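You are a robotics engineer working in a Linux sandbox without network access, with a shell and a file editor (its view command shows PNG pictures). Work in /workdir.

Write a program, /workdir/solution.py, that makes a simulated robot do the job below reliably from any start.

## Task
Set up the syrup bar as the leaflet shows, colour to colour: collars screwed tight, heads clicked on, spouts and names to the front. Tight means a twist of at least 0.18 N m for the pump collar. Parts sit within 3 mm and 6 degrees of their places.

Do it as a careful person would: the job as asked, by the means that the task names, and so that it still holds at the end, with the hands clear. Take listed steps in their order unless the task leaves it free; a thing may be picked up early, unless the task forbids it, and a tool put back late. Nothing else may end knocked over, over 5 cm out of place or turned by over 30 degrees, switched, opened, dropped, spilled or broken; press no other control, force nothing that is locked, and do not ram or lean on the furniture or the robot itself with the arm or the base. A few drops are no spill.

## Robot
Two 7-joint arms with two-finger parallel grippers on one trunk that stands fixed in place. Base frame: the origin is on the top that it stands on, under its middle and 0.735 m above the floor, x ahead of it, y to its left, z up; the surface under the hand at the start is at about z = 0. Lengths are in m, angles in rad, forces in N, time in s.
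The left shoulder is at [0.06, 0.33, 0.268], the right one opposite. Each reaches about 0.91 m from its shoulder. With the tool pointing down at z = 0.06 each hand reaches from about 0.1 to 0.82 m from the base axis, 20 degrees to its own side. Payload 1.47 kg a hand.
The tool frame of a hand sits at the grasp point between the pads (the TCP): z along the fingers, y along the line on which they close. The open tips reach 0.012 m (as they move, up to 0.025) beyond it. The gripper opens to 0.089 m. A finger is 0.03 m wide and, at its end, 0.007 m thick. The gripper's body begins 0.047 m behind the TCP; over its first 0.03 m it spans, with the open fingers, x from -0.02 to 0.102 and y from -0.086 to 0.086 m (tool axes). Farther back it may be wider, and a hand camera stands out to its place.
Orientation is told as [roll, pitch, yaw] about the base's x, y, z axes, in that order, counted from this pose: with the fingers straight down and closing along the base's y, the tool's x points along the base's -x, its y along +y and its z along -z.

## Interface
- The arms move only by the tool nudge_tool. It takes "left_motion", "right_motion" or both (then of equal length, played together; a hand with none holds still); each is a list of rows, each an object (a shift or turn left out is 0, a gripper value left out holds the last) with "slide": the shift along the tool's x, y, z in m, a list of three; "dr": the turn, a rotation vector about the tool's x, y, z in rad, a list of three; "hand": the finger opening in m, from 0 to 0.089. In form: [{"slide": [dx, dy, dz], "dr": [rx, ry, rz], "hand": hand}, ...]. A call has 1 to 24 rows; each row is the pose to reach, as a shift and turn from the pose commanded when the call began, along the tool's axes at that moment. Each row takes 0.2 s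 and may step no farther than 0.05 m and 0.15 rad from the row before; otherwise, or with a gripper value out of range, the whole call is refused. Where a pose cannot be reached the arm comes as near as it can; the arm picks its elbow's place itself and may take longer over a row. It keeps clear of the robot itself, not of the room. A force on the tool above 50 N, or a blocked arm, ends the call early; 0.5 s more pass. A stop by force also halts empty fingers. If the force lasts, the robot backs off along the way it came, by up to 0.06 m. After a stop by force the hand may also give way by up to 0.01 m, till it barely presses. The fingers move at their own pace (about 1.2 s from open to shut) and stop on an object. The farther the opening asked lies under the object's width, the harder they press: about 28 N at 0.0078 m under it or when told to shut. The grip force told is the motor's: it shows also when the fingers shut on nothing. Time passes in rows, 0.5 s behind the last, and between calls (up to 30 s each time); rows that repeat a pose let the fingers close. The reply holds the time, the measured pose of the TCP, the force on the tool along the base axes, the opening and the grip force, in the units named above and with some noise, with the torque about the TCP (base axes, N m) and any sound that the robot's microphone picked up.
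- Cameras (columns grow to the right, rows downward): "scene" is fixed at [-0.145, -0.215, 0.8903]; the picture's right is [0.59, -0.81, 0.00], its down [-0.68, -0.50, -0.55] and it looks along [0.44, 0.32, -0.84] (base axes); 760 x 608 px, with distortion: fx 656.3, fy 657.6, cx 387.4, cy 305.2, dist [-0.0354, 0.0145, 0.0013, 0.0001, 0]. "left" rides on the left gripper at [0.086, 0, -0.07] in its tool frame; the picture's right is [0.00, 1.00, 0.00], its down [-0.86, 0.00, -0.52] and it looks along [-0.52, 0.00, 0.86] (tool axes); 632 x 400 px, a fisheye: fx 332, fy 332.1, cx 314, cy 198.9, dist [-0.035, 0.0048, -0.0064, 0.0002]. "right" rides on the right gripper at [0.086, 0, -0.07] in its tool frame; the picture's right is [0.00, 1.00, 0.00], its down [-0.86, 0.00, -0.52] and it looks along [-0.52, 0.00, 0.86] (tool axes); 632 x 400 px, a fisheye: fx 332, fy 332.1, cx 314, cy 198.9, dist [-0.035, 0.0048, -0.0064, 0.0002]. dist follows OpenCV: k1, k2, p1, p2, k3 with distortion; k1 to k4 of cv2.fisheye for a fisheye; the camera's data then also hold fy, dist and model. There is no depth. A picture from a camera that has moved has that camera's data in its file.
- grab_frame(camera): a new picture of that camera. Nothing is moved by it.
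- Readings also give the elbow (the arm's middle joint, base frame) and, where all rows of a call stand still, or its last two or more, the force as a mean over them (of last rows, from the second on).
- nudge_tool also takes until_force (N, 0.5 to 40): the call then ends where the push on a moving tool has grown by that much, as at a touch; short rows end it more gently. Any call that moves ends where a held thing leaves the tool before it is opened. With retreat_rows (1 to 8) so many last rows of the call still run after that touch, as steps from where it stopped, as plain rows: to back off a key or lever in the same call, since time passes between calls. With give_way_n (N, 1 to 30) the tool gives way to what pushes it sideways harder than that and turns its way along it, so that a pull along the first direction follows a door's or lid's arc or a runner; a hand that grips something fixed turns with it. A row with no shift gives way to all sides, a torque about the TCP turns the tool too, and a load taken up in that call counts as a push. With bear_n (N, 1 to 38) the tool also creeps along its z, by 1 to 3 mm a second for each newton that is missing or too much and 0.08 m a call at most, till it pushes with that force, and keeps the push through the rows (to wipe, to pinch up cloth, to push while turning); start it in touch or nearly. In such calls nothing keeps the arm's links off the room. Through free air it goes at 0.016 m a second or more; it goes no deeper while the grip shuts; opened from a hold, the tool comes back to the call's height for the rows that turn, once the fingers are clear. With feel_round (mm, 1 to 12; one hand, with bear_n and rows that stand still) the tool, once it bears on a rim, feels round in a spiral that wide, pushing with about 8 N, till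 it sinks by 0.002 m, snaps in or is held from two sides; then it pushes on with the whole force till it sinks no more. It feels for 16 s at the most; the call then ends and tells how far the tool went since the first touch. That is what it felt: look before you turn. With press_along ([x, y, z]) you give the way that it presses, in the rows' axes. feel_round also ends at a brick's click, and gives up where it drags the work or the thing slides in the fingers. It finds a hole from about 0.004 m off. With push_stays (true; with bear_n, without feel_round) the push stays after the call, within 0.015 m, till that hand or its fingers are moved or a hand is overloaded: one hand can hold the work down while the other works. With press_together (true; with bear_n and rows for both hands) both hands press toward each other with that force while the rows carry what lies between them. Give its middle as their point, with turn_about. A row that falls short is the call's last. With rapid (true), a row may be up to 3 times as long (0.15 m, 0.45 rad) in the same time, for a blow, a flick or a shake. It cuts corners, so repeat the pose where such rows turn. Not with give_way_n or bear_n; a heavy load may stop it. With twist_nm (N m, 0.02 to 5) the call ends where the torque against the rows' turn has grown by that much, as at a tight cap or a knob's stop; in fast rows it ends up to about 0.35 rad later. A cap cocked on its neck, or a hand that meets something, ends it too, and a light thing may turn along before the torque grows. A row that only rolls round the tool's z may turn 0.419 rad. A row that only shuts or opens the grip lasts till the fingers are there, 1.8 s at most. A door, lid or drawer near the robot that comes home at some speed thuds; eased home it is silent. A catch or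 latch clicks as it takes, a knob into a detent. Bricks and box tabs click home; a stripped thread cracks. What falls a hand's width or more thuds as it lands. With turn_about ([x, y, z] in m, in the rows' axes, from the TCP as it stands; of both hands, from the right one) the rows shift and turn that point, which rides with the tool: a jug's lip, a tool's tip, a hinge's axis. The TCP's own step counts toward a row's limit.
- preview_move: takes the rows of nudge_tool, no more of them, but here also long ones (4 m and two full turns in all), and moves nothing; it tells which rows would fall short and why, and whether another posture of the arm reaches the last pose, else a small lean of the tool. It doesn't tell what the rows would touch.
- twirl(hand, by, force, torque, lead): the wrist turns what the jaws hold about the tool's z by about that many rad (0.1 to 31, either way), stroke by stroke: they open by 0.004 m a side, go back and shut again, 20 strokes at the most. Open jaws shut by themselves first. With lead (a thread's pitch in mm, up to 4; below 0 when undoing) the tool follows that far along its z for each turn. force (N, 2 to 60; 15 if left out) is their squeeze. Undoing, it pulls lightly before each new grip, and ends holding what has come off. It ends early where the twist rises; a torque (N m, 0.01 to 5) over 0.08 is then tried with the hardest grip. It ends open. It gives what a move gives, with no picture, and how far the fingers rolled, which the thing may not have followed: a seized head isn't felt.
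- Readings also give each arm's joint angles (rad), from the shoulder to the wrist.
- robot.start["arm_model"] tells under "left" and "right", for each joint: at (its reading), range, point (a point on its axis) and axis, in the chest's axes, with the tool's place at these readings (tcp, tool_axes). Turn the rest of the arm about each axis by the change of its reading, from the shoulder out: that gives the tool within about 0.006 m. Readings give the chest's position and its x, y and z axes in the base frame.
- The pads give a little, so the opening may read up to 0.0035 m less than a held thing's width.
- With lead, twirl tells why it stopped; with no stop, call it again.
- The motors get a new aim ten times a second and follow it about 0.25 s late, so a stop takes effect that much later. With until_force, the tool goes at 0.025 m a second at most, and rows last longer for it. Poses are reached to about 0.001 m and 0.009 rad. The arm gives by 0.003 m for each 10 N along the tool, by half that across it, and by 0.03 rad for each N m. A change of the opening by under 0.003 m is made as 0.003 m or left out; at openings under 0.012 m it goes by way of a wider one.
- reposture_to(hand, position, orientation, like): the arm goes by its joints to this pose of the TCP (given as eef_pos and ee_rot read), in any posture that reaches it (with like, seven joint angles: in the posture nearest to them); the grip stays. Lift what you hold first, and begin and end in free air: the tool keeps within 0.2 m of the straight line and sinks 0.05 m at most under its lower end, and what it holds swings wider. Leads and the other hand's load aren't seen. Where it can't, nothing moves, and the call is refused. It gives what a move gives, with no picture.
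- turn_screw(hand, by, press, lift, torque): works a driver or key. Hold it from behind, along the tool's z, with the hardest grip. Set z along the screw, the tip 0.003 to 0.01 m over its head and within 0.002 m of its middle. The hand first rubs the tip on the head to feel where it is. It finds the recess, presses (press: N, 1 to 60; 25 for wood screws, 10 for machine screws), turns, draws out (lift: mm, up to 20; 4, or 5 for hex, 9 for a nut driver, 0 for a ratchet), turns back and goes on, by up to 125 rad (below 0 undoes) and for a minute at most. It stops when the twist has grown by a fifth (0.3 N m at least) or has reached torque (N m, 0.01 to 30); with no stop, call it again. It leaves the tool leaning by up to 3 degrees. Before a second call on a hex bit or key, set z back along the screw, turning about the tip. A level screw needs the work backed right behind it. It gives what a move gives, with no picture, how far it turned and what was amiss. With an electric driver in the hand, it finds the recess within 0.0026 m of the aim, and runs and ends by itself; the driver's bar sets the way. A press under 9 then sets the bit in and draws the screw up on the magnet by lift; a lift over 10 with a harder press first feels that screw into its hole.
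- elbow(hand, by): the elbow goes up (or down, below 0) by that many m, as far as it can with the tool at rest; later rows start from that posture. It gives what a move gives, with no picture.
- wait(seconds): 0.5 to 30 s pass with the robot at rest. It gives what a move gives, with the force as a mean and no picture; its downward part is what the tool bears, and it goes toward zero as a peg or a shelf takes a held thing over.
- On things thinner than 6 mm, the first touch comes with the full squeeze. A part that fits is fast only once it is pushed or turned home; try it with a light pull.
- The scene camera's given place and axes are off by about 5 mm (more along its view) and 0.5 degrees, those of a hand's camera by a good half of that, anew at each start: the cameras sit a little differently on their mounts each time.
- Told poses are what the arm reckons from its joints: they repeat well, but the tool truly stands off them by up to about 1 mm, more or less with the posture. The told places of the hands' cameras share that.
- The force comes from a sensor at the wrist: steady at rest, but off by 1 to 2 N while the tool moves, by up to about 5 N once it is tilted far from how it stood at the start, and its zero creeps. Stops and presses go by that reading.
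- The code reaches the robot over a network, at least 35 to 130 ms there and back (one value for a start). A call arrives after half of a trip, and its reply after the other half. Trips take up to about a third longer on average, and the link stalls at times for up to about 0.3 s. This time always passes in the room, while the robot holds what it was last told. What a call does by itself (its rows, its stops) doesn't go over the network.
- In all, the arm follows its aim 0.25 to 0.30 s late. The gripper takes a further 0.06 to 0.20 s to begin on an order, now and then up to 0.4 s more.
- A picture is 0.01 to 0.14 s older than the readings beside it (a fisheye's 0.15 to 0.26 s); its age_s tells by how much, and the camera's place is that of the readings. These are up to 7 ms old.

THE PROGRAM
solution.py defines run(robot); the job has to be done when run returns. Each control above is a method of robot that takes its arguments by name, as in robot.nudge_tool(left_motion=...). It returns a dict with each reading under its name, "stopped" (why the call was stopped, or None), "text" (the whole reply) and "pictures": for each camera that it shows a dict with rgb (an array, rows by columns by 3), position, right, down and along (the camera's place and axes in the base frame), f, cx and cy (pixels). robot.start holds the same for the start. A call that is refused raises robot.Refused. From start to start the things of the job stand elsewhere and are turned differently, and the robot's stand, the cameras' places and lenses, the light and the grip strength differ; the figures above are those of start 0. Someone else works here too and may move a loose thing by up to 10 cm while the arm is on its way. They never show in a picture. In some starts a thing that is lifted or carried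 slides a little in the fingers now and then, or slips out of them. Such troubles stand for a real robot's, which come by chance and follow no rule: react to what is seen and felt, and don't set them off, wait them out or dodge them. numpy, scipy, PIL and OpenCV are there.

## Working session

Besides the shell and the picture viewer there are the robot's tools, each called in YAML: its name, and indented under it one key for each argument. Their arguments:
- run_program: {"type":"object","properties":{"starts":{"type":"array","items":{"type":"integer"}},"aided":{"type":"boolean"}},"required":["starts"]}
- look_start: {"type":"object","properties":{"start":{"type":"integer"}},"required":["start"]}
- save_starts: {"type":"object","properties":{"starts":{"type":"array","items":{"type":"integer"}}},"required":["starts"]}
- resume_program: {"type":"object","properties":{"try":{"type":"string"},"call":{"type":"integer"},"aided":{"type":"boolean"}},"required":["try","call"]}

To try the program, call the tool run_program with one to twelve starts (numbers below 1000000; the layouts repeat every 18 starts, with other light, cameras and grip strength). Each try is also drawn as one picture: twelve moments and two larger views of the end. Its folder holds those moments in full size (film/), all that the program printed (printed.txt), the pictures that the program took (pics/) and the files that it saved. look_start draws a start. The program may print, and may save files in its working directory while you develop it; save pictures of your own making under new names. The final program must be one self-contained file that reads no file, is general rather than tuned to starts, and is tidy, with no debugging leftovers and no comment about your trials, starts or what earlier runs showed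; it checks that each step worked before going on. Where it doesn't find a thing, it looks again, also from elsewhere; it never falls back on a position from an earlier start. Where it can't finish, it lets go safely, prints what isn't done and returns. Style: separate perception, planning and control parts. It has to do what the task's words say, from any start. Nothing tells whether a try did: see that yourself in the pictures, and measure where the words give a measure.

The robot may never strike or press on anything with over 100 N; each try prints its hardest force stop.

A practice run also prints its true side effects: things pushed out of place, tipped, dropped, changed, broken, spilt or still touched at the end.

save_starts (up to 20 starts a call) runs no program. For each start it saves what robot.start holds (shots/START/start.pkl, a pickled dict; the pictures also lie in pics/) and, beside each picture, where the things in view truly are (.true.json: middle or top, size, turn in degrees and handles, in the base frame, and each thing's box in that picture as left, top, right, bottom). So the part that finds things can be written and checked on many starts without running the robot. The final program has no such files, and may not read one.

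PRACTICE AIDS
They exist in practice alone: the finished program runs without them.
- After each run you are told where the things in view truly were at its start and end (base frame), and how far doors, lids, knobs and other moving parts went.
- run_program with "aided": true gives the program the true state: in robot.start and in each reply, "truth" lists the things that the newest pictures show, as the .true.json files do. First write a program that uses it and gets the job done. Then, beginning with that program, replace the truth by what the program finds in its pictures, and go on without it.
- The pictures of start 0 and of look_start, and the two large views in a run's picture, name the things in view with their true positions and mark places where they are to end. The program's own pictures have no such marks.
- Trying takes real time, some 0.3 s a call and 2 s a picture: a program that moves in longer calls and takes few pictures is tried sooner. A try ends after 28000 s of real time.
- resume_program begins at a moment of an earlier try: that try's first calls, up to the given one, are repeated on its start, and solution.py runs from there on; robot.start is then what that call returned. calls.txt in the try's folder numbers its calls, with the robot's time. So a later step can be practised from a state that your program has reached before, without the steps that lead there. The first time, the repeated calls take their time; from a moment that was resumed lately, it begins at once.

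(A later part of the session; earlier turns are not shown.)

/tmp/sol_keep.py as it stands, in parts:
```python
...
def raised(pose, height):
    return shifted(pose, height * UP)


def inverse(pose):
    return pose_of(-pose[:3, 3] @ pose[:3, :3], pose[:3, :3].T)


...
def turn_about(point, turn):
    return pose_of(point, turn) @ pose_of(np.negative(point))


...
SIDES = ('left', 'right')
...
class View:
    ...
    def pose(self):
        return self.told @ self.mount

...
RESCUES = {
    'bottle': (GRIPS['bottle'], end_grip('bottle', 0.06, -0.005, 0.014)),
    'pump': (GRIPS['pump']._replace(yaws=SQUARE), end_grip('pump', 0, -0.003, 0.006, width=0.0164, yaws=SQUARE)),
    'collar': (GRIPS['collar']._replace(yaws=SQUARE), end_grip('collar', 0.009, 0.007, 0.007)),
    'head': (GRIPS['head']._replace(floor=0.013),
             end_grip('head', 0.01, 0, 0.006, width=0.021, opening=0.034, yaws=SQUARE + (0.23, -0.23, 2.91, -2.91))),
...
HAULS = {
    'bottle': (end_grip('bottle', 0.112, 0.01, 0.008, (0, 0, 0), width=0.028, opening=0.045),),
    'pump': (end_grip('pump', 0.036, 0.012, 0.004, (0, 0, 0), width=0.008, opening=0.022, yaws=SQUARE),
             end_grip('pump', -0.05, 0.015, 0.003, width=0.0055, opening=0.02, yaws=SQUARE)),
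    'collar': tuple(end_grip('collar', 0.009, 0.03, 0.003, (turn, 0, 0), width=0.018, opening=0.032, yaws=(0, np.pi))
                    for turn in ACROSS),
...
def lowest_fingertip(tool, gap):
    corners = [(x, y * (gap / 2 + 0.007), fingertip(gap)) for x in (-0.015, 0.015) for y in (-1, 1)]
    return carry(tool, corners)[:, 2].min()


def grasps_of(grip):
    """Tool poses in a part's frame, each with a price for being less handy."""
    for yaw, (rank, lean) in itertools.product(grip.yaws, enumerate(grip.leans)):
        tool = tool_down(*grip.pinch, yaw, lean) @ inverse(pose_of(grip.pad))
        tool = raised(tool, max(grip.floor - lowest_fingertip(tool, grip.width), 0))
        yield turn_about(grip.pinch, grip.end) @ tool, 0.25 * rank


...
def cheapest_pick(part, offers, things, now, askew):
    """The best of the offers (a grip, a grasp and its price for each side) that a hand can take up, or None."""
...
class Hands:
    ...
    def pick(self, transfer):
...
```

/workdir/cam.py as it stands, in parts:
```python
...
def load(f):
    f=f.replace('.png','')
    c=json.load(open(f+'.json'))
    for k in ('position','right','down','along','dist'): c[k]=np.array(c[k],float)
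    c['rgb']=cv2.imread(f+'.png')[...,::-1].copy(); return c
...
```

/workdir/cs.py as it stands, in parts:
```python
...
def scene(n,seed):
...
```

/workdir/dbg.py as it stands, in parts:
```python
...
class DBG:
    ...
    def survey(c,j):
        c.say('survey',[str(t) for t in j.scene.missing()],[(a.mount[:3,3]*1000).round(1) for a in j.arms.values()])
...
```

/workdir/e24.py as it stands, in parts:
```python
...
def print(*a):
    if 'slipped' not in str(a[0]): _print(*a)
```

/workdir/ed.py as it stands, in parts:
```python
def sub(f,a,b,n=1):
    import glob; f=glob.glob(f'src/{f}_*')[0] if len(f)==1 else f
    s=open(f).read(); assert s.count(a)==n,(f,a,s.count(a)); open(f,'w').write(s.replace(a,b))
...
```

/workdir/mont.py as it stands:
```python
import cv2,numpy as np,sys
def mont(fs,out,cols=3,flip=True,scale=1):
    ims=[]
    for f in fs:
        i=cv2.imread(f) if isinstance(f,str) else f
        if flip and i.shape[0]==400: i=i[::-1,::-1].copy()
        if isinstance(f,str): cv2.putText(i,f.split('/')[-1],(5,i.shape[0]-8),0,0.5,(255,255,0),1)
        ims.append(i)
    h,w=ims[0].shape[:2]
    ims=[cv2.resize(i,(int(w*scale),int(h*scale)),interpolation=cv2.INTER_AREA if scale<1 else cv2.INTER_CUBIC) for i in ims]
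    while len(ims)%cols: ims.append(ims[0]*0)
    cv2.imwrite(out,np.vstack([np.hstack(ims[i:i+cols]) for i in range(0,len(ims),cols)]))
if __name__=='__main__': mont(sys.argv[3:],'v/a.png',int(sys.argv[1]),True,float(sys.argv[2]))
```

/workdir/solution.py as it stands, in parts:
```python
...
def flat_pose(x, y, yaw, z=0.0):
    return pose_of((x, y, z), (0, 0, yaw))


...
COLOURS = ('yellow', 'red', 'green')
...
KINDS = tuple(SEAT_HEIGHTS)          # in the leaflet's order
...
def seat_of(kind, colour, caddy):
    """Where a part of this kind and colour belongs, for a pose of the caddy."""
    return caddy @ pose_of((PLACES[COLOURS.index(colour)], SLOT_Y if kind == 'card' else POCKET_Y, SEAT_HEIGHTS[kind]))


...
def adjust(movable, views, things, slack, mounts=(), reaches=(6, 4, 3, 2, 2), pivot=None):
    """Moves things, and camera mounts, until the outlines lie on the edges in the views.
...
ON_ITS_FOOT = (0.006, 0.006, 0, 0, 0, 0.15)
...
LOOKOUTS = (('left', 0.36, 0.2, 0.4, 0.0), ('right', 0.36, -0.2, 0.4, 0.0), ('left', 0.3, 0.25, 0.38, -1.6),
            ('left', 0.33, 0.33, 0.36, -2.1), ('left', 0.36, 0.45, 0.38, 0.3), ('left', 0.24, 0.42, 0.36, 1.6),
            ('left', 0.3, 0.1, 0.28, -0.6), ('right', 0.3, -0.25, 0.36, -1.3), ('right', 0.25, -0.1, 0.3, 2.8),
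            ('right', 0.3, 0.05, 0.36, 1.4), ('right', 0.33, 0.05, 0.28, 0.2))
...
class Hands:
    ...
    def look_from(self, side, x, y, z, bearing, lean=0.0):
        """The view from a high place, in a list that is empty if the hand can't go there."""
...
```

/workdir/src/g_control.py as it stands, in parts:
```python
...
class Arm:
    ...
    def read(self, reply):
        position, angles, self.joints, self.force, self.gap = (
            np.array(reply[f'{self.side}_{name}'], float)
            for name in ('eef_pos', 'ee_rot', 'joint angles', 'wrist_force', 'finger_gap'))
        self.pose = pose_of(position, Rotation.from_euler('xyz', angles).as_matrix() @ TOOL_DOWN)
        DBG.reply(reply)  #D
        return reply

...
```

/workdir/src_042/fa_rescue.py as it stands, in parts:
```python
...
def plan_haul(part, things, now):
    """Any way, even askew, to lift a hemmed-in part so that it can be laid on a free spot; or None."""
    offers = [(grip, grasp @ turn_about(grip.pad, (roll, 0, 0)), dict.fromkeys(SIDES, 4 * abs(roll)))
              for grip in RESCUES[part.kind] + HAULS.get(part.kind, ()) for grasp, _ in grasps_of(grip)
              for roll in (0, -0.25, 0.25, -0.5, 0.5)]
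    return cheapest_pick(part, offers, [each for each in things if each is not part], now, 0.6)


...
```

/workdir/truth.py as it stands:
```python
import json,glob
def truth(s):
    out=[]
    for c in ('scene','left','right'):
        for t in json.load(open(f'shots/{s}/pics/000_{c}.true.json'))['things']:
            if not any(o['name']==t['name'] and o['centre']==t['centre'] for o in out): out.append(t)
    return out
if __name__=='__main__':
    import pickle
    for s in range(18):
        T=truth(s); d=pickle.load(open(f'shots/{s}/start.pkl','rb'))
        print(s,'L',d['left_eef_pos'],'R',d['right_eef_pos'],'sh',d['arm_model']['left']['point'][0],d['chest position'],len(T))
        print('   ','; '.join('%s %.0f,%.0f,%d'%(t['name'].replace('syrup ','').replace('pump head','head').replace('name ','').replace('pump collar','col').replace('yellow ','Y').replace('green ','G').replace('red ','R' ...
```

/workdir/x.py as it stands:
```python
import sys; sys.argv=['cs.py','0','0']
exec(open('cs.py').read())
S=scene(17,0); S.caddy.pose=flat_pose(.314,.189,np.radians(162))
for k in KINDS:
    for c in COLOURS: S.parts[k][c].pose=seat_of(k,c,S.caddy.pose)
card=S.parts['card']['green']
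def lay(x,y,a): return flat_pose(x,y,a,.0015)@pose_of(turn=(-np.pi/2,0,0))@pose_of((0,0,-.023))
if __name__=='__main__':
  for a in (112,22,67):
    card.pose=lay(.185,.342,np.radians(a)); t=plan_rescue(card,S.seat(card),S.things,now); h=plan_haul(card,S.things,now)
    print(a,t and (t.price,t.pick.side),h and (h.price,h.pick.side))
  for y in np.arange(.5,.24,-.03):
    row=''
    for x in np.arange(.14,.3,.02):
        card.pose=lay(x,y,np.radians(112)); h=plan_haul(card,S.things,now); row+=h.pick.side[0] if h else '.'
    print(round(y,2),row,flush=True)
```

```bash
cd /workdir && cat src/f_planning.py
```

```text
# ======================================================================================
# Planning: grasps, clearances and paths
# ======================================================================================

class Grip(NamedTuple):
    pinch: tuple        # in the part's frame
    pad: tuple          # the same point in the tool's frame
    floor: float        # the fingertips stay above this height of the part
    width: float
    opening: float
    squeeze: float      # the opening asked for to hold it
    yaws: tuple         # of the tool about the pinch
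    leans: tuple        # of the tool about the closing line, best first; below 0 lowers the camera
    fits: tuple         # the yaws at which the part fits its seat
    entry: float = 0.0  # height above its seat at which it may first touch
    force: float = 0.0  # with which it is set on its seat
    proud: float = 0.0  # how far above its seat it rests until it is fastened
    spare: float = 0.0  # how much higher still it may be let go
    end: tuple = (0, 0, 0)      # turns all this about the pinch, to take another end than the top


ROUND = tuple(np.arange(12) * np.pi / 6)
SQUARE = ROUND[::3]
ACROSS = (np.pi / 2, -np.pi / 2)
ABOUT_ACROSS = tuple(np.outer((1, 0.8, 1.2), ACROSS).flat)
UPRIGHT = (0, -0.25, 0.25, -0.45)
GRIPS = {
    'bottle': Grip((0, 0, 0.078), (0, 0, 0.009), 0.05, 0.0495, 0.076, 0.0, SQUARE, UPRIGHT + (0.45, -0.65, 0.65),
                   SQUARE, entry=0.026, force=6, spare=0.012),
    'pump': Grip((0, 0, 0.011), (0, 0, 0.019), 0.0045, 0.0147, 0.035, 0.0, ROUND, UPRIGHT,
                 ROUND, entry=0.108, force=5, spare=0.012),
    'collar': Grip((0, 0, 0.009), (0, 0, 0.017), 0.002, 0.037, 0.056, 0.0, ROUND, UPRIGHT,
                   ROUND, entry=0.057, force=4, proud=0.006, spare=0.006),
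    'head': Grip((0, 0, 0.021), (0, 0, 0.007), 0.003, 0.0255, 0.045, 0.0, ABOUT_ACROSS, UPRIGHT,
                 (0,), entry=0.013, force=4, proud=0.006, spare=0.0025),
    'card': Grip((0, 0, 0.038), (-0.006, 0, 0.0155), 0.02, 0.052, 0.064, 0.048, ACROSS[:1],
                 (-0.55, -0.47, -0.65, -0.4, -0.8), (0,), entry=0.016, force=4, spare=0.008),
    'caddy': Grip((0, -0.0328, 0.025), (0, 0, 0.017), 0.018, 0.0485, 0.066, 0.0, (0, np.pi), UPRIGHT[:3], (0,)),
    'rack': Grip((0, 0, 0.116), (0, 0, 0.006), 0.09, 0.044, 0.066, 0.0, (0, np.pi), UPRIGHT, (0,)),
}


def end_grip(kind, middle, cover, depth, end=(0, np.pi, 0), **changes):
    """A grip from any side that leaves the other end of a part free for the other hand.

    The fingers cover the part from its end to this far beyond the middle, and their tips pass its axis by the depth.
    """
    leans = (0, *np.outer((1, 0.9, 1.1, 0.8, 1.2, 0.7, 1.3, 0.55, 0.2), ACROSS).flat)
    return GRIPS[kind]._replace(pinch=(0, 0, middle), floor=middle - cover, leans=leans, fits=(), end=end, **changes,
                                pad=(0, 0, fingertip(changes.get('width', GRIPS[kind].width)) - depth))


# The grips by which a fallen part goes from the table, and from hand to hand, to its seat.
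RESCUES = {
    'bottle': (GRIPS['bottle'], end_grip('bottle', 0.06, -0.005, 0.014)),
    'pump': (GRIPS['pump']._replace(yaws=SQUARE), end_grip('pump', 0, -0.003, 0.006, width=0.0164, yaws=SQUARE)),
    'collar': (GRIPS['collar']._replace(yaws=SQUARE), end_grip('collar', 0.009, 0.007, 0.007)),
    'head': (GRIPS['head']._replace(floor=0.013),
             end_grip('head', 0.01, 0, 0.006, width=0.021, opening=0.034, yaws=SQUARE + (0.23, -0.23, 2.91, -2.91))),
    'card': (GRIPS['card'], *[end_grip('card', 0.023, cover, 0.002, (0, turn, 0), yaws=ACROSS, width=width,
                                       opening=width + 0.009, squeeze=width - 0.004)
                              for cover in (-0.006, 0.012) for turn, width in zip(SQUARE, (0.052, 0.046) * 2)]),
}
# Grips that only serve to get a part out of a corner: a bottle's neck, a pump's stem or tube, the ends of the rest.
HAULS = {
    'bottle': (end_grip('bottle', 0.112, 0.01, 0.008, (0, 0, 0), width=0.028, opening=0.045),),
    'pump': (end_grip('pump', 0.036, 0.012, 0.004, (0, 0, 0), width=0.008, opening=0.022, yaws=SQUARE),
             end_grip('pump', -0.05, 0.015, 0.003, width=0.0055, opening=0.02, yaws=SQUARE)),
    'collar': tuple(end_grip('collar', 0.009, 0.03, 0.003, (turn, 0, 0), width=0.018, opening=0.032, yaws=(0, np.pi))
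                    for turn in ACROSS),
    'head': tuple(end_grip('head', 0.012, 0.03, 0.003, (turn, 0, 0), width=HEAD_TOP, opening=0.038, yaws=(0, np.pi))
                  for turn in ACROSS),
}
OVER_ALL = 0.215        # nothing on the table but the leaflet is this high
ROOMY = 0.015           # more clearance than this earns nothing
SLIDING_ROOM = 0.012    # round a thing that is slid over the table
SWEEP = np.array([0.5, 0.5, 0.3, 0.3, 0.2, 0.2, 0.08])      # about how far a radian of each joint moves the hand
DETOURS = np.random.default_rng(0).normal(size=(80, 7)) * [0.4, 0.4, 0, 0.5, 0.2, 0.4, 1.0]


def tool_down(x, y, z, yaw, lean=0.0):
    return flat_pose(x, y, yaw, z) @ pose_of(turn=TOOL_DOWN) @ pose_of(turn=(0, lean, 0))


def lowest_fingertip(tool, gap):
    corners = [(x, y * (gap / 2 + 0.007), fingertip(gap)) for x in (-0.015, 0.015) for y in (-1, 1)]
    return carry(tool, corners)[:, 2].min()


def grasps_of(grip):
    """Tool poses in a part's frame, each with a price for being less handy."""
    for yaw, (rank, lean) in itertools.product(grip.yaws, enumerate(grip.leans)):
        tool = tool_down(*grip.pinch, yaw, lean) @ inverse(pose_of(grip.pad))
        tool = raised(tool, max(grip.floor - lowest_fingertip(tool, grip.width), 0))
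        yield turn_about(grip.pinch, grip.end) @ tool, 0.25 * rank


def gripped(kind, grip, seen, grasp):
    """The pose in the tool's frame of a part that was seen there, once the pads have centred and squared it."""
    in_hand = pose_of(seen[:3, 3], grasp[:3, :3].T) if kind == 'bottle' else seen
    return shifted(in_hand, carry(seen, grip.pinch) * [1, 0, 1] - carry(in_hand, grip.pinch))


def upright_lean(in_hand):
    """The lean of the tool at which a held part is upright."""
    return np.arctan2(in_hand[0, 2], -in_hand[2, 2])


def finger_balls(gap):
    """Balls in the tool's frame that cover the fingers."""
    rows = (((-0.011, 0, 0.011), 0.004, 0.0045, 0.0045), ((-0.011, 0.011), 0.004, 0.014, 0.005),
            ((-0.007, 0.007), 0.008, 0.028, 0.009), ((-0.007, 0.007), 0.008, 0.043, 0.009),
            ((0,), 0.019, 0.064, 0.017), ((0,), 0.036, 0.072, 0.011), ((0,), 0.022, 0.085, 0.02))
    return [(x, sign * (gap / 2 + out), fingertip(gap) - back, radius)
            for sign in (-1, 1) for xs, out, back, radius in rows for x in xs]


def load_balls(thing, in_hand):
    """Balls in the tool's frame that cover a held part."""
    balls = []
    for solid in thing.solids:
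        radius = length(solid.half[:2]) if solid.corner < solid.half[0] else solid.half[0]
        balls += [(*carry(in_hand @ solid.frame, (0, 0, z)), radius)
                  for z in np.linspace(-1, 1, 5) * max(solid.half[2] - radius / 2, 0)]
    return balls


def headroom(tool, balls):
    """How far the tool has to rise for the balls that ride on it to pass over everything."""
    balls = np.vstack([LINK_BALLS[LINK_BALLS[:, 0] == TOOL, 1:], balls])
    return OVER_ALL - (carry(tool, balls[:, :3])[:, 2] - balls[:, 3]).min()


def column(tool, balls):
    """Tool poses on the way straight up from this one to where it can travel."""
    rise = max(headroom(tool, balls), 0.04)
    return [raised(tool, share * rise) for share in (0, 0.08, 0.2, 0.4, 0.7, 1)]


def other(side):
    return SIDES[1 - SIDES.index(side)]


def high_posture(side, heading, radius, height, roll=0.0):
    """A posture with the tool pointing down; the heading counts outward from straight ahead."""
    heading = -MIRROR[side] * heading
    x, y = SHOULDER[side][:2] + radius * np.array([np.cos(heading), np.sin(heading)])
    return postures_for(side, [tool_down(x, y, height, heading + np.pi - MIRROR[side] * roll)])[0][0]


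PARKS = {side: [high_posture(side, heading, *fold) for heading in (0.8, 1.3, 0.3, 1.8, 2.3, 2.8, -0.2)
                for fold in ((0.3, 0.42), (0.42, 0.42), (0.3, 0.42, 1.5), (0.2, 0.42, 1.5), (0.42, 0.55))]
         for side in SIDES}


def gaps_between(middles, radii, balls):
    """For balls at an array of places, the gap to the nearest of a list of fixed balls."""
    return (cdist(middles.reshape(-1, 3), balls[:, :3]) - balls[:, 3]).min(1).reshape(middles.shape[:-1]) - radii


def body_room(gap):
    """What a gap between parts of the robot is worth: the robot itself keeps them 1 to 3 cm apart."""
    return 0.6 * (gap - 0.014)


class Space:
    """The room that one arm has among the things, the mast and the other arm."""

    def __init__(self, side, things, riding, idle=None, idle_riding=tuple(finger_balls(WIDE_OPEN))):
        """riding: balls of the fingers and their load; idle: the other arm's posture, if it is settled."""
        self.side, self.riding = side, riding
        self.obstacles = obstacles_of(things)
        balls = np.column_stack(arm_balls(other(side), np.zeros(7) if idle is None else idle, idle_riding))
        self.bodies = np.vstack([balls[:6] if idle is None else balls, MAST_BALLS])
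        self.snags = [thing.pose for thing in things if (thing.kind, thing.colour) == ('snag', side)]
        self.links = np.concatenate([LINK_BALLS[:, 0], np.full(len(riding), TOOL + 1)])

    def from_bodies(self, postures):
        middles, radii = arm_balls(self.side, postures, self.riding)
        return body_room(gaps_between(middles, radii, self.bodies)[:, self.links >= 2].min(1))

    def from_robot(self, postures):
        middles, radii = arm_balls(self.side, postures, self.riding)
        low, far = self.links <= 2, self.links >= 5
        itself = body_room(length(middles[:, far, None] - middles[:, None, low]) - radii[far, None] - radii[low])
        return np.minimum(itself.min((1, 2)), self.from_bodies(postures))

    def clearance(self, postures, floor=0.0):
        """The least gap round the arm at each posture. Down at the table the hand needs less room."""
        middles, radii = arm_balls(self.side, postures, self.riding)
        fingers = self.links > TOOL
        things = np.minimum(self.obstacles.distance(middles), middles[..., 2] - floor) - radii
        things -= np.select([self.links < TOOL, self.links == TOOL], [0.01, 0.002], 0.0)
        if not floor:
            things[:, self.links == TOOL] *= 1.6
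            things[:, fingers] = 4 * (self.obstacles.distance(middles[:, fingers]) - radii[fingers])
        return np.minimum(things[:, self.links > 2].min(1), self.from_robot(postures))

    def rate(self, columns):
        """For lists of tool poses: the postures along each and its price, which is inf where it is not clear."""
        columns = np.asarray(columns)
        joints, valid = postures_for(self.side, columns.reshape(-1, 4, 4))
        joints, valid = joints.reshape(*columns.shape[:2], 7), valid.reshape(columns.shape[:2]).all(1)
        valid &= np.abs(np.diff(joints, axis=1)).max((1, 2), initial=0) < 1.0
        gap, body_gap = np.full((2, len(columns)), -1.0)
        if valid.any():
            gap[valid], body_gap[valid] = (room(joints[valid].reshape(-1, 7)).reshape(valid.sum(), -1).min(1)
                                           for room in (self.clearance, self.from_robot))
        price = (2 * ramp(gap, ROOMY, 0) + 1.5 * ramp(gap, 0.005, 0) + 3 * ramp(body_gap, 0.012, 0.004)
                 + 2 * (np.abs(joints[..., 6]).max(1) / 2.85) ** 6 + ramp(joints[..., 3].max(1), 2.9, 3.15)
                 + np.interp(joints[..., 3].min(1), (0.6, 1.0, 1.9), (1.8, 0.45, 0))
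                 + ramp(np.abs(joints[..., 4]).max(1), 0.8, 2.0)
                 + sum(1.5 * ramp(-np.abs((columns[:, 0] - snag) * [1, 1, 1, 10]).max((1, 2)), -0.8, 0)
                       for snag in self.snags))
        return joints, np.where(gap > 0, price, np.inf)

    def path(self, start, goal):
        """Postures that lead from start to goal high over the table, or None."""
        floor = OVER_ALL - 0.02
        at_ends = self.clearance(np.array([start, goal]), floor).min() - 0.003
        routes = [[goal]]
        for radius, height in ((0.42, 0.42), (0.3, 0.42), (0.2, 0.42), (0.2, 0.32), (0.3, 0.5), (0.16, 0.5),
                               (0.55, 0.38)):
            bent = high_posture(self.side, 0, radius, height) * [0, 1, 1, 1, 1, 1, 0]
            leave, arrive = (bent + end * [1, 0, 0, 0, 0, 0, 1] for end in (start, goal))
            routes += [[(leave + arrive) / 2, goal], [leave, goal], [arrive, goal], [leave, arrive, goal]]
        detours = (start + goal) / 2 + DETOURS
        routes += [[via, goal] for via in detours[in_range(detours)] if tool_at(self.side, via)[2, 2] < -0.8]
        for needed, route in itertools.product((ROOMY, 0.005), routes):
            legs = list(zip([start] + route, route))
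            swept = np.vstack([np.linspace(a, b, 2 + int(np.abs(b - a) @ SWEEP / 0.012)) for a, b in legs])
            if self.clearance(swept, floor).min() >= min(needed, at_ends):
                return [stop for a, b in legs for stop in np.linspace(a, b, 2 + int(np.abs(b - a)[:6].max()))[1:]]
        return None


def parks_for(side, postures, things, riding, idle):
    """Postures of the other arm that leave room for these of this arm, the best first."""
    parks = [idle] + list(itertools.compress(PARKS[other(side)], Space(
        other(side), things, finger_balls(WIDE_OPEN)).clearance(np.array(PARKS[other(side)])) > ROOMY))
    room = np.minimum([Space(side, [], riding, park).from_bodies(postures).min() for park in parks], 0.03).round(3)
    return [parks[k] for k in np.argsort(-room, kind='stable') if room[k] > 0]


def plan_travel(side, postures, things, riding, now):
    """Paths for the other arm to make way and for this arm to reach the last of the postures, or None."""
    idle = other(side)
    aside = Space(idle, things, finger_balls(WIDE_OPEN), now[side], riding)
    for park in parks_for(side, postures, things, riding, now[idle]):
        away = [] if park is now[idle] else aside.path(now[idle], park)
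        there = None if away is None else Space(side, things, riding, park).path(now[side], postures[-1])
        if there:
            return away, there
    return None


def plan_sidestep(side, tool, things, riding, idle, distances):
    """The tool pose, at one of these distances from the given one, from which the way up is clearest."""
    shifts = np.unique([(far * np.cos(a), far * np.sin(a), 0) for far in distances for a in ROUND], axis=0)
    stages = [(share, 0) for share in (0.4, 0.7)] + [(1, up) for up in np.linspace(0, headroom(tool, riding), 16)]
    tools = [shifted(tool, share * shift + up * UP) for shift in shifts for share, up in stages]
    postures, valid = postures_for(side, tools)
    room = np.where(valid, Space(side, things, riding, idle).clearance(postures), -1).reshape(len(shifts), -1).min(1)
    return shifted(tool, shifts[np.argmax(np.minimum(room, ROOMY) - 0.05 * length(shifts))])


class Reach(NamedTuple):
    price: float
    side: str
    choice: int             # which of the tool poses on offer
    postures: np.ndarray    # from the tool pose up to where the arm travels


def reaches(tools, things, fingers, loads=None, sides=SIDES):
    """The ways to get to any of the tool poses from above, the cheapest first; loads has balls for each pose."""
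    columns, found = [column(tool, fingers + load) for tool, load in zip(tools, loads or itertools.repeat([]))], []
    for side in sides:
        postures, prices = Space(side, things, fingers).rate(columns)
        found += [Reach(prices[k], side, k, postures[k]) for k in np.flatnonzero(np.isfinite(prices))]
    return sorted(found, key=lambda reach: reach.price)


def has_room(reach, things, fingers, now):
    return bool(parks_for(reach.side, reach.postures, things, fingers, now[other(reach.side)]))


class Transfer(NamedTuple):
    price: float
    thing: Thing
    grip: Grip
    grasp: np.ndarray       # the tool's pose in the thing's frame
    pick: Reach
    put: Reach = None


def plan_transfer(thing, goal, things, now):
    """The best grasp with which one arm can both take a thing and set it at the goal, or None."""
    grip = GRIPS[thing.kind]
    things, fingers = [each for each in things if each is not thing], finger_balls(grip.opening)
    grasps, handiness = zip(*grasps_of(grip))
    loads = [load_balls(thing, inverse(grasp)) for grasp in grasps] if thing.kind in SEAT_HEIGHTS else None
    picks, puts = (reaches([pose @ grasp for grasp in grasps], things, fingers, loads) for pose in (thing.pose, goal))
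    turned = np.array([[flat_pose(0, 0, fit) @ grasp for fit in grip.fits] for grasp in grasps])
    alike = (np.abs(turned[:, :, None] - np.array(grasps)).max((3, 4)) < 1e-6).any(1)
    pairs = [Transfer(pick.price + put.price + handiness[pick.choice], thing, grip, grasps[pick.choice], pick, put)
             for pick in picks for put in puts if pick.side == put.side and alike[pick.choice, put.choice]]
    return next((pair for pair in sorted(pairs, key=lambda pair: pair.price)
                 if has_room(pair.pick, things, fingers, now) and has_room(pair.put, things, fingers, now)), None)


def plan_put(part, in_hand, seat, things, side, now):
    """The way to bring a held part to its seat, its choice being one of the yaws that fit; or None."""
    grip = GRIPS[part.kind]
    fingers, loads = finger_balls(grip.opening), [load_balls(part, in_hand)] * len(grip.fits)
    tools = [seat @ flat_pose(0, 0, fit) @ inverse(in_hand) for fit in grip.fits]
    ways = reaches(tools, things, fingers, loads, [side])
    return next((way for way in ways if has_room(way, things, fingers, now)), None)


def plan_press(seat, things, now):
    """The way to press a head on to this seat with shut fingers, or None; and the tool's pose once it is home."""
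    tools, fingers = [seat @ tool_down(0, 0, HEAD_TOP + fingertip(0), yaw) for yaw in ROUND], finger_balls(0)
    way = min((way for way in reaches(tools, things, fingers) if has_room(way, things, fingers, now)),
              key=lambda way: way.price + 0.2 * np.abs(way.postures[0] - now[way.side]).max(), default=None)
    return way, way and tools[way.choice]


def with_rolls(postures):
    """The postures, and those through which the wrist may roll from the first."""
    return np.vstack([[[*postures[0][:6], roll] for roll in np.linspace(-3, 3, 21)], postures])


def can_twirl(side, posture, things, idle):
    space = Space(side, things, finger_balls(GRIPS['collar'].opening), idle)
    return tool_at(side, posture)[2, 2] < -0.999 and space.clearance(with_rolls([posture])).min() > 0.002


def plan_twirl(collar, things, now):
    """An upright grasp of a seated collar, where possible with room for the wrist to roll all round; or None."""
    things, fingers = [each for each in things if each is not collar], finger_balls(GRIPS['collar'].opening)
    grasps = [grasp for grasp, price in grasps_of(GRIPS['collar']) if not price]
    ways = reaches([collar.pose @ grasp for grasp in grasps], things, fingers)
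    rolling = [way._replace(postures=with_rolls(way.postures)) for way in ways
               if can_twirl(way.side, way.postures[0], things, None)]
    return next((Transfer(way.price, collar, GRIPS['collar'], grasps[way.choice], way) for way in rolling + ways
                 if has_room(way, things, fingers, now)), None)


def fitting_price(part, caddy, fixtures, now):
    """How awkward a part is to fit as the last of its kind, with the caddy at this pose."""
    fitted = [Thing(kind, colour, seat_of(kind, colour, caddy)) for kind in KINDS[:KINDS.index(part.kind) + 1]
              for colour in COLOURS if (kind, colour) != (part.kind, part.colour)]
    things = [Thing('caddy', None, caddy), *fitted, *fixtures]
    transfer = plan_transfer(part, seat_of(part.kind, part.colour, caddy), things, now)
    return transfer.price if transfer else np.inf


def swept_by(thing, goal):
    """Points that cover a thing on its way over the table to the goal."""
    rim = thing.corners.max(0) * list(itertools.product(np.linspace(-1, 1, 21), np.linspace(-1, 1, 9), (0.2, 1)))
    return np.vstack(np.linspace(carry(thing.pose, rim), carry(goal, rim), 4)[1:])


def slides_of(thing, home, things, distances, angles):
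    """Yields the poses round its home to which a thing can be slid without touching anything, each with a price."""
    obstacles = obstacles_of(each for each in things if each is not thing)
    for distance, angle in itertools.product(distances, angles):
        for heading in np.arange(12 if distance else 1) * np.pi / 6:
            goal = shifted(home, distance * np.array([np.cos(heading), np.sin(heading), 0])) @ flat_pose(0, 0, angle)
            swept = swept_by(thing, goal)
            gaps = obstacles.distance(swept), gaps_between(swept * [1, 1, 0], 0, FEET), swept[:, 0] - 0.02
            if np.min(gaps) > SLIDING_ROOM:
                yield goal, 10 * distance + abs(angle)


def plan_aside(part, swept, things, now):
    """The transfer and goal that take a part to a free spot, well clear of the swept points; or None."""
    spots = np.array(list(itertools.product(np.arange(0.2, 0.41, 0.04), np.arange(-0.3, 0.55, 0.04), [0.01])))
    room = np.min([obstacles_of(each for each in things if each is not part).distance(spots),
                   cdist(spots, swept).min(1), gaps_between(spots, 0, FEET) - 0.05], axis=0)
    prices = length(spots - part.pose[:3, 3]) - 10 * np.minimum(room, 0.08)
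    for spot in spots[[k for k in np.argsort(prices)[:20] if room[k] > 0.05]]:
        goal = flat_pose(*spot[:2], yaw_of(part.pose))
        transfer = plan_transfer(part, goal, things, now)
        if transfer:
            return transfer, goal
    return None


def plan_slide(scene, thing, now, price_at, distances, angles, bearable=2.3, movable=()):
    """The next transfer and goal for the slide that makes the cards easiest to fit and hems in no part, or None.

    price_at(part, pose) is how awkward a part is to fit with the slid thing at that pose.
    Parts of the movable kinds are set aside first, where they are in the way.
    """
    waiting = [part for part in scene.loose[1:] if part.pose is not None and not scene.is_seated(part)]

    def card_price(pose):
        return max((price_at(part, pose) for part in waiting if part.kind == 'card'), default=0.0)

    def hemmed_in(pose):
        return [part for part in waiting if apart(part.pose, pose) < 0.25 and np.isinf(price_at(part, pose))]

    def touched(goal):
        swept = swept_by(thing, goal)
        return [part for part in waiting if obstacles_of([part]).distance(swept).min() < SLIDING_ROOM]

    if thing.pose is None or scene.caddy.pose is None:
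        return None
    standing = np.inf if hemmed_in(thing.pose) else card_price(thing.pose)
    if standing < bearable:
        return None
    staying = [each for each in scene.things if each.kind not in movable]
    slides = slides_of(thing, scene.homes.get(thing, thing.pose), staying, distances, angles)
    offers = [(card_price(goal), effort + 2 * len(touched(goal)), goal) for goal, effort in slides]
    better = [(price + effort, goal) for price, effort, goal in offers if price < standing - 0.6]
    for _, goal in sorted(better, key=lambda offer: offer[0])[:24]:
        in_the_way = touched(goal) + hemmed_in(goal)
        transfer = plan_transfer(thing, goal, [each for each in scene.things if each not in in_the_way], now)
        if transfer and all(part.kind in movable for part in in_the_way):
            first = in_the_way and plan_aside(in_the_way[0], swept_by(thing, goal), scene.things, now)
            if first or not in_the_way:
                return first or (transfer, goal)
    return None


def plan_caddy_slide(scene, now):
    """A small slide of the empty caddy if its card slots are hard to reach, or a wider one if that is not enough."""
    def price_at(part, pose):
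        price = fitting_price(part, pose, scene.fixtures, now)
        if part.kind != 'card' or price < 2:
            return price
        without_rack = [thing for thing in scene.fixtures if thing is not scene.rack]
        return min(price, 0.7 + fitting_price(part, pose, without_rack, now))

    plan = functools.partial(plan_slide, scene, scene.caddy, now, price_at)
    return (plan((0, 0.044), (0, -0.23, 0.23, -0.45, 0.45))
            or plan((0.044, 0.09, 0.14), (0, -0.45, 0.45, -0.9, 0.9), 3.3, ('bottle', 'collar', 'head')))


def plan_rack_slide(scene, now):
    """A slide of the empty rack, if it stands in the way of the hand that brings the cards."""
    def price_at(part, pose):
        fixtures = [Thing('rack', None, pose) if thing is scene.rack else thing for thing in scene.fixtures]
        return fitting_price(part, scene.caddy.pose, fixtures, now)

    return plan_slide(scene, scene.rack, now, price_at, (0.04, 0.08, 0.12, 0.17), (0,))


def plan_rack_return(scene, now):
    rack, home = scene.rack, scene.homes.get(scene.rack)
    transfer = home is not None and apart(rack.pose, home) > 0.02 and plan_transfer(rack, home, scene.things, now)
    return transfer and (transfer, home)
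```

```bash
cd /workdir && cat cs.py | head -30; cat > x3.py <<'E'
exec(open('x.py').read().split("if __name__")[0])
import time
def haul2(part, things, now):
    offers=[]
    for grip in RESCUES[part.kind] + HAULS.get(part.kind, ()):
        for grasp,_ in grasps_of(grip):
            for roll in (0,-.25,.25,-.5,.5):
                tool=part.pose@grasp@turn_about(grip.pad,(roll,0,0))
                lift=np.clip(-lowest_fingertip(tool,grip.width)-.001,0,.007*(roll==0))
                offers.append((grip,inverse(part.pose)@raised(tool,lift),dict.fromkeys(SIDES,4*abs(roll)+300*lift)))
    return cheapest_pick(part,offers,[e for e in things if e is not part],now,.6)
for a in (112,30):
  for y in np.arange(.53,.2,-.04):
    row=''
    for f in (plan_haul,haul2):
      for x in np.arange(.12,.3,.025):
        card.pose=lay(x,y,np.radians(a)); h=f(card,S.things,now); row+=h.pick.side[0] if h else '.'
      row+='   '
    print(round(y,2),row,flush=True)
E
time python3 x3.py
```

```text
"""caddy slide statistics: cs.py seed0 seed1 layouts... (seed 0 = no teleport)"""
from dv import *
from truth import truth
ROOM=pickle.load(open('room.pkl','rb')); now={h:high_posture(h,0,.3,.4) for h in SIDES}
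def scene(n,seed):
    S=Scene(); cols=list(COLOURS)
    for t in map(from_truth,truth(n)): (S.caddy if t.kind=='caddy' else S.parts[t.kind][t.colour or cols.pop()]).pose=t.pose
    S.place_stand('pump'); S.place_stand('card'); S.leaflet.pose=ROOM[n][0]
    for w,p in zip(S.walls.values(),ROOM[n][1:]): w.pose=p
    if seed:
        rng=np.random.default_rng(seed*100+n); t=S.caddy; ob=obstacles_of(S.others(t)); lo,hi=t.corners.min(0),t.corners.max(0)
        rim=np.array(list(itertools.product(np.linspace(lo[0],hi[0],15),np.linspace(lo[1],hi[1],9),[.003,.012])))
        for _ in range(300):
            a=rng.uniform(0,7); d=rng.uniform(.04,.1); P=shifted(t.pose,(d*np.cos(a),d*np.sin(a),0))@flat_pose(0,0,rng.uniform(-.3,.3)); w=carry(P,rim)
            if ob.distance(w).min()>.005 and gaps_between(w,0,FEET).min()>0 and P[0,3]>.1: t.pose=P; break
    return S
def report(S,*tag):
    t0=time.process_time(); P0=S.caddy.pose; msg=''
    for _ in range(6):
        s=plan_caddy_slide(S,now)
        if not s: break
        t=s[0].thing
        if t is not S.caddy: msg+=f' [{t.kind} {apart(t.pose,s[1])*100:.0f}]'; t.pose=s[1]; continue
        S.homes.setdefault(S.caddy,S.caddy.pose); S.caddy.pose=s[1]; msg+=f' C{apart(P0,s[1])*100:.0f}/{np.degrees(yaw_of(inverse(P0)@s[1])):.0f}'
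    worst=max((fitting_price(p,S.caddy.pose,S.fixtures,now),p.kind) for p in S.loose[1:] if p.kind!='card')
    for k in KINDS[:-1]:
        for c in COLOURS: S.parts[k][c].pose=seat_of(k,c,S.caddy.pose)
    for _ in range(3):
        s=plan_rack_slide(S,now)
        if not s: break
0.53 llllllll   llllllll   
0.49 ...lllll   llllllll   
0.45 ....llll   llllllll   
0.41 ......ll   llllllll   
0.37 ......ll   llllllll   
0.33 ...rrrll   .lllrlll   
0.29 ...rrrrl   .r.rrrrl   
0.25 ........   rr......   
0.21 rr......   rrr.....   
0.53 llllllll   llllllll   
0.49 ...lllll   llllllll   
0.45 ....llll   llllllll   
0.41 ......ll   llllllll   
0.37 ......ll   llllllll   
0.33 ...rrrll   .llrrrll   
0.29 ...rr.ll   ...rrlll   
0.25 ........   r.......   
0.21 rr......   rr......   
real	3m51.672s
user	3m50.572s
sys	0m0.141s
```

```bash
cd /workdir && ls runs | tail -14; ls runs/042_start233; tail -5 runs/042_start233/calls.txt; cat runs/042_start233/printed.txt | head -60; sed -n 815,850p runs/042_start233/calls.txt | cut -c1-200; cat uc.py | head -30
```

```text
040_start25
041_start223
042_start232
042_start233
042_start234
042_start235
042_start236
042_start237
042_start238
042_start239
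042_start240
042_start241
042_start244
042_start245
calls.txt
film
film.png
pics
printed.txt
solution.py
1309 2256.0 s nudge_tool
1310 2257.1 s wait
1311 2258.1 s wait
1312 2259.2 s wait
1313 2260.2 s wait
Trouble: the left hand did not get through: stopped in row 7 (left hand): the held thing left the tool; the commanded pose is now the measured one
Trouble: the yellow bottle seems to have slipped in the fingers
Trouble: the green bottle seems to have slipped in the fingers
Trouble: the yellow pump seems to have slipped in the fingers
Trouble: the left hand did not get through: stopped in row 4 (left hand): the held thing left the tool; the commanded pose is now the measured one
Trouble: the green card seems to have slipped in the fingers
Trouble: the green card seems to have slipped in the fingers
Trouble: the left arm was stopped: stopped (left hand): the held thing left the tool; the commanded pose is now the measured one
Trouble: out of sight or reach: green card
Trouble: out of sight or reach: green card
Trouble: out of sight or reach: green card
Trouble: out of sight or reach: green card
Trouble: out of sight or reach: green card
Trouble: out of sight or reach: green card
Trouble: out of sight or reach: green card
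Trouble: out of sight or reach: green card
Trouble: out of sight or reach: green card
Giving up: the next part could not be fitted
Not done: green card
815 1514.3 s reposture_to
816 1515.3 s wait
817 1515.4 s grab_frame
818 1516.5 s wait
819 1517.5 s wait
820 1518.3 s nudge_tool
821 1521.2 s reposture_to
822 1522.2 s wait
823 1522.3 s grab_frame
824 1523.2 s reposture_to
825 1524.2 s wait
826 1524.3 s grab_frame
827 1525.4 s wait
828 1525.4 s grab_frame
829 1528.5 s reposture_to
830 1529.6 s wait
831 1530.6 s wait
832 1532.9 s reposture_to
833 1534.0 s wait
834 1534.0 s grab_frame
835 1536.3 s reposture_to
836 1537.3 s wait
837 1537.4 s grab_frame
838 1539.4 s reposture_to
839 1542.0 s reposture_to
840 1543.8 s reposture_to
841 1544.9 s wait
842 1544.9 s grab_frame
843 1547.3 s reposture_to
844 1549.6 s reposture_to
845 1550.7 s wait
846 1550.7 s grab_frame
847 1553.4 s reposture_to
848 1555.2 s reposture_to
849 1558.6 s reposture_to
850 1559.6 s wait
"""collect unreachable cases: uc.py run:pic:colour:kind ..."""
from dv import *
import re
def scene_of(r):
    S=Scene()
    for t,u in zip(S.things,r['things']): t.pose=u[2]
    return S
def top(S,p,extra=(),R=.2,px=500):
    im=np.full((px,px,3),235,np.uint8); c=carry(p.pose,p.corners).mean(0)
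    f=lambda P:np.round(np.c_[-(P[:,1]-c[1]),-(P[:,0]-c[0])]/R*px/2+px/2).astype(np.int32)
    col={'red':(0,0,220),'green':(0,160,0),'yellow':(0,190,220),'black':(0,0,0)}
    for t in S.things:
        if t.pose is None: continue
        for s in t.solids: cv2.polylines(im,[cv2.convexHull(f(carry(t.pose,s.corners)))],True,(255,0,255) if t is p else col.get(s.paint,(130,110,90)),2 if t is p else 1)
    for b in FEET: cv2.circle(im,tuple(f(b[None,:3])[0].tolist()),int(b[3]/R*px/2),(255,0,0),1)
    cv2.putText(im,f'{p} {(c*1000).round()} {np.degrees(tilt_of(p.pose)):.0f}',(5,15),0,.5,(0,0,0),1); cv2.rectangle(im,(0,0),(px-1,px-1),(0,0,0)); return im
def load_cases(f='cases.pkl'):
    for name,poses,i in pickle.load(open(f,'rb')) if os.path.exists(f) else []:
        S=Scene()
        for t,P in zip(S.things,poses): t.pose=P
        yield name,S,S.things[i]
if __name__=='__main__':
    C=pickle.load(open('cases.pkl','rb')) if os.path.exists('cases.pkl') else []; ims=[]
    for a in sys.argv[1:]:
        run,n,col,kind=a.split(':'); n=int(n); R={r['n']:r for r in runviews(run)}; S=scene_of(R[n]); p=S.parts[kind][col]
        line=[l for l in open(f'runs/{run}/log.txt') if f' p{n} ' in l and f'found {col} {kind}' in l][0]
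        L=open(f'runs/{run}/log.txt').read().split(line)[0]; spot=np.array(re.findall(rf'spot {col} {kind} \[(.*?)\]',L)[-1].split(),float)
        S.recognise(p,spot,[rv(R[k]) for k in (n-2,n-1,n)])
        C.append((a,[t.pose for t in S.things],S.things.index(p))); ims.append(top(S,p))
    pickle.dump(C,open('cases.pkl','wb')); mont(ims,'v/a.png',4,False,.8)
```

```bash
cd /workdir && python3 - <<'E'
from ed import *
sub('src/fa_rescue.py','''    """Any way, even askew, to lift a hemmed-in part so that it can be laid on a free spot; or None."""
    offers = [(grip, grasp @ turn_about(grip.pad, (roll, 0, 0)), dict.fromkeys(SIDES, 4 * abs(roll)))
              for grip in RESCUES[part.kind] + HAULS.get(part.kind, ()) for grasp, _ in grasps_of(grip)
              for roll in (0, -0.25, 0.25, -0.5, 0.5)]
''','''    """Any way, even askew or with the pads' corners, to lift a hemmed-in part to a free spot; or None."""
    offers = []
    for grip, roll in itertools.product(RESCUES[part.kind] + HAULS.get(part.kind, ()), (0, -0.25, 0.25, -0.5, 0.5)):
        for grasp, _ in grasps_of(grip):
            tool = part.pose @ grasp @ turn_about(grip.pad, (roll, 0, 0))
            lift = np.clip(-0.001 - lowest_fingertip(tool, grip.width), 0, 0 if roll else 0.007)
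            price = 4 * abs(roll) + 400 * lift
            offers.append((grip, inverse(part.pose) @ raised(tool, lift), dict.fromkeys(SIDES, price)))
''')
E
cat build.py; python3 - <<'E'
import sys; sys.argv=['cs.py','0','0']
exec(open('cs.py').read())
S=scene(17,0); S.caddy.pose=flat_pose(.314,.189,np.radians(162))
for k in KINDS:
    for c in COLOURS: S.parts[k][c].pose=seat_of(k,c,S.caddy.pose)
S.parts['card']['green'].pose=None
pickle.dump([t.pose for t in S.things],open('pre233.pkl','wb'))
E
cat > dbg233.py <<'E'
def _resume(j):
    S=j.scene
    for t,p in zip(S.things,pickle.load(open('/workdir/pre233.pkl','rb'))):
        t.pose=p
        if p is not None and t.kind in KINDS: j.done.add(t); j.clicked.add(t)
    H=j.hands; views=[]
    for lo in LOOKOUTS[:5]+LOOKOUTS[-2:]: views+=H.look_from(*lo)
    body=[t for t in S.loose if t.pose is not None]
    adjust(body,views,S.things,ON_ITS_FOOT,reaches=(9,6,4,3),pivot=S.caddy.pose)
    adjust(body,views,S.things,ON_ITS_FOOT,[a.mount for a in H.arms.values()])
    DBG.survey(H)
    S.upset.add(S.parts['card']['green']); H.survey=lambda:None
DBG.resume=_resume
E
python3 build.py dbg.py dbg233.py 'DBG.STOP=8' && tail -22 solution.py
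```

```text
import glob,sys
src=''.join(open(f).read() for f in sorted(glob.glob('/workdir/src/*.py')))
if not sys.argv[1:]: src=''.join(l for l in src.splitlines(True) if not l.rstrip().endswith('#D'))
for f in sys.argv[1:]: src+='\n\n'+(open(f).read() if f.endswith('.py') else f+'\n')
open('/workdir/solution.py','w').write(src); compile(src,'solution.py','exec'); print(src.count('\n'),'lines')
2557 lines
        return True
    @classmethod
    def end(c): print('done',len(c.job.done),'pictures',c.n,'cpu %.0f'%time.process_time())
np.set_printoptions(suppress=True,linewidth=200)


def _resume(j):
    S=j.scene
    for t,p in zip(S.things,pickle.load(open('/workdir/pre233.pkl','rb'))):
        t.pose=p
        if p is not None and t.kind in KINDS: j.done.add(t); j.clicked.add(t)
    H=j.hands; views=[]
    for lo in LOOKOUTS[:5]+LOOKOUTS[-2:]: views+=H.look_from(*lo)
    body=[t for t in S.loose if t.pose is not None]
    adjust(body,views,S.things,ON_ITS_FOOT,reaches=(9,6,4,3),pivot=S.caddy.pose)
    adjust(body,views,S.things,ON_ITS_FOOT,[a.mount for a in H.arms.values()])
    DBG.survey(H)
    S.upset.add(S.parts['card']['green']); H.survey=lambda:None
DBG.resume=_resume


DBG.STOP=8
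```

resume_program:
  try: "042_start233"
  call: 831
  aided: true

```text
start 233: the program ran to its end; ended at 1762 s after 126 calls; force stops 0; side effects: none; picture: runs/043_start233/film.png
truly, at the start (base frame, m): syrup caddy middle [0.313, 0.19, 0.02], turned 173.0 degrees; yellow syrup bottle middle [0.156, 0.506, 0.061], turned 29.0 degrees; yellow syrup pump middle [0.386, 0.464, 0.088], turned -86.0 degrees; yellow name card middle [0.435, -0.099, 0.028], turned -85.0 degrees; red syrup bottle middle [0.564, 0.444, 0.061], turned -3.0 degrees; red syrup pump middle [0.377, 0.588, 0.088], turned -86.0 degrees; red name card middle [0.443, -0.179, 0.028], turned -85.0 degrees; green syrup bottle middle [0.397, 0.316, 0.061], turned 96.0 degrees; green syrup pump middle [0.382, 0.526, 0.088], turned -86.0 degrees; green name card middle [0.428, -0.02, 0.028], turned -85.0 degrees; pump collar middle [0.222, 0.046, 0.009], turned 155.0 degrees; yellow pump head middle [0.277, -0.029, 0.012], turned -111.0 degrees; pump collar middle [0.133, 0.025, 0.009], turned 173.0 degrees; red pump head middle [0.414, 0.061, 0.012], turned -107.0 degrees; pump collar middle [0.183, -0.074, 0.009], turned -73.0 degrees; green pump head middle [0.3, 0.036, 0.012], turned -103.0 degrees
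truly, at the end (base frame, m): syrup caddy middle [0.314, 0.189, 0.02], turned 162.0 degrees; yellow syrup bottle middle [0.384, 0.147, 0.075], turned 73.0 degrees; yellow syrup pump middle [0.385, 0.147, 0.104], turned -72.0 degrees; yellow name card middle [0.401, 0.199, 0.047], turned 162.0 degrees; red syrup bottle middle [0.308, 0.172, 0.075], turned -106.0 degrees; red syrup pump middle [0.308, 0.171, 0.104], turned -127.0 degrees; red name card middle [0.326, 0.224, 0.047], turned 162.0 degrees; green syrup bottle middle [0.233, 0.197, 0.075], turned -18.0 degrees; green syrup pump middle [0.233, 0.197, 0.104], turned -101.0 degrees; green name card middle [0.185, 0.342, 0.002], turned 112.0 degrees; pump collar middle [0.233, 0.197, 0.132], turned 168.0 degrees; yellow pump head middle [0.39, 0.162, 0.181], turned 161.0 degrees; pump collar middle [0.384, 0.147, 0.132], turned 143.0 degrees; red pump head middle [0.313, 0.187, 0.18], turned 163.0 degrees; pump collar middle [0.308, 0.172, 0.132], turned -17.0 degrees; green pump head middle [0.238, 0.212, 0.181], turned 163.0 degrees
Trouble: the fingers did not close on the green card
Trouble: the fingers did not close on the green card
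Trouble: the right arm has no clear way
Trouble: the right arm has no clear way
Trouble: the right arm has no clear way
Trouble: the right arm has no clear way
Trouble: the right arm has no clear way
Trouble: the right arm has no clear way
Giving up: the right arm has no clear way
Not done: green card
done 14 pictures 26 cpu 48
```

```bash
cd /workdir && cut -c1-260 runs/043_start233/log.txt; cat pc.py; ls runs/043_start233/pics | tail -12
```

```text
 1556 p6   survey ['green card'] [array([ 0.7,  2.8, -0.7]), array([ 0.4,  0.6, -1.1])]
 1624 p17  spot green card [0.188 0.344 0.005] 0.49
 1651 p19  marks green card [0.1  0.02 0.1  0.36]
 1651 p19  found green card 0.88 [206.7 351.3   1.5] 90  err [ 0.4  0.7 -0.5] true 112.0 90
 1673 p20     fit green card 0.97/1.00 [207.  351.6   1.5] 111.9 90.0  err [ 0.7  1.1 -0.5] true 112.0 90
 1684 p21     fit green card 0.93/1.00 [207.2 351.9   1.5] 111.9 90.0  err [ 0.8  1.3 -0.5] true 112.0 90
 1687 p22     fit green card 0.85/1.00 [207.2 351.9   1.5] 111.9 90.0  err [ 0.9  1.3 -0.5] true 112.0 90
 1688 p22  took green card l [212.4 354.   26.7] F [-1.3 -0.6  4. ] gap 0.0486 q [-0.2 -0.4 -0.   3.1  0.1  0.8  0.1]
 1688 p22  TROUBLE <run_path>.Trouble: the fingers did not close on the green card
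 1698 p23     fit green card 0.97/0.59 [206.8 351.3   1.5] 111.9 90.0  err [ 0.5  0.8 -0.5] true 112.0 90
 1709 p24     fit green card 0.79/1.00 [207.4 351.7   1.5] 111.9 90.0  err [ 1.1  1.1 -0.5] true 112.0 90
 1712 p25     fit green card 0.77/1.00 [207.6 351.8   1.5] 111.9 90.0  err [ 1.3  1.2 -0.5] true 112.0 90
 1713 p25  took green card l [214.5 354.8  27.5] F [-0.9 -1.4  4.4] gap 0.0479 q [-0.2 -0.2 -0.   2.9  0.1  0.9  0.1]
 1713 p25  TROUBLE <run_path>.Trouble: the fingers did not close on the green card
 1721 p25  TROUBLE <run_path>.Trouble: the right arm has no clear way
 1727 p25  TROUBLE <run_path>.Trouble: the right arm has no clear way
 1734 p25  TROUBLE <run_path>.Trouble: the right arm has no clear way
 1740 p25  TROUBLE <run_path>.Trouble: the right arm has no clear way
 1746 p25  TROUBLE <run_path>.Trouble: the right arm has no clear way
 1753 p25  TROUBLE <run_path>.Trouble: the right arm has no clear way
"""pc.py cols scale run:call ... : montage of the pictures of these grab_frame calls"""
import sys,glob,os
from mont import mont
fs=[]
for a in sys.argv[3:]:
    run,call=a.split(':'); d=glob.glob(f'runs/{run}')[0]
    calls=[int(l.split()[0]) for l in open(d+'/calls.txt') if 'grab_frame' in l]
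    P=sorted(glob.glob(d+'/pics/*.png'),key=lambda f:int(os.path.basename(f).split('_')[0]))[-len(calls):]
    fs.append(P[calls.index(int(call))])
mont(fs,'v/b.png',int(sys.argv[1]),True,float(sys.argv[2])); print(fs)
976_left.json
976_left.png
979_left.json
979_left.png
982_left.json
982_left.png
990_left.json
990_left.png
993_left.json
993_left.png
996_left.json
996_left.png
```

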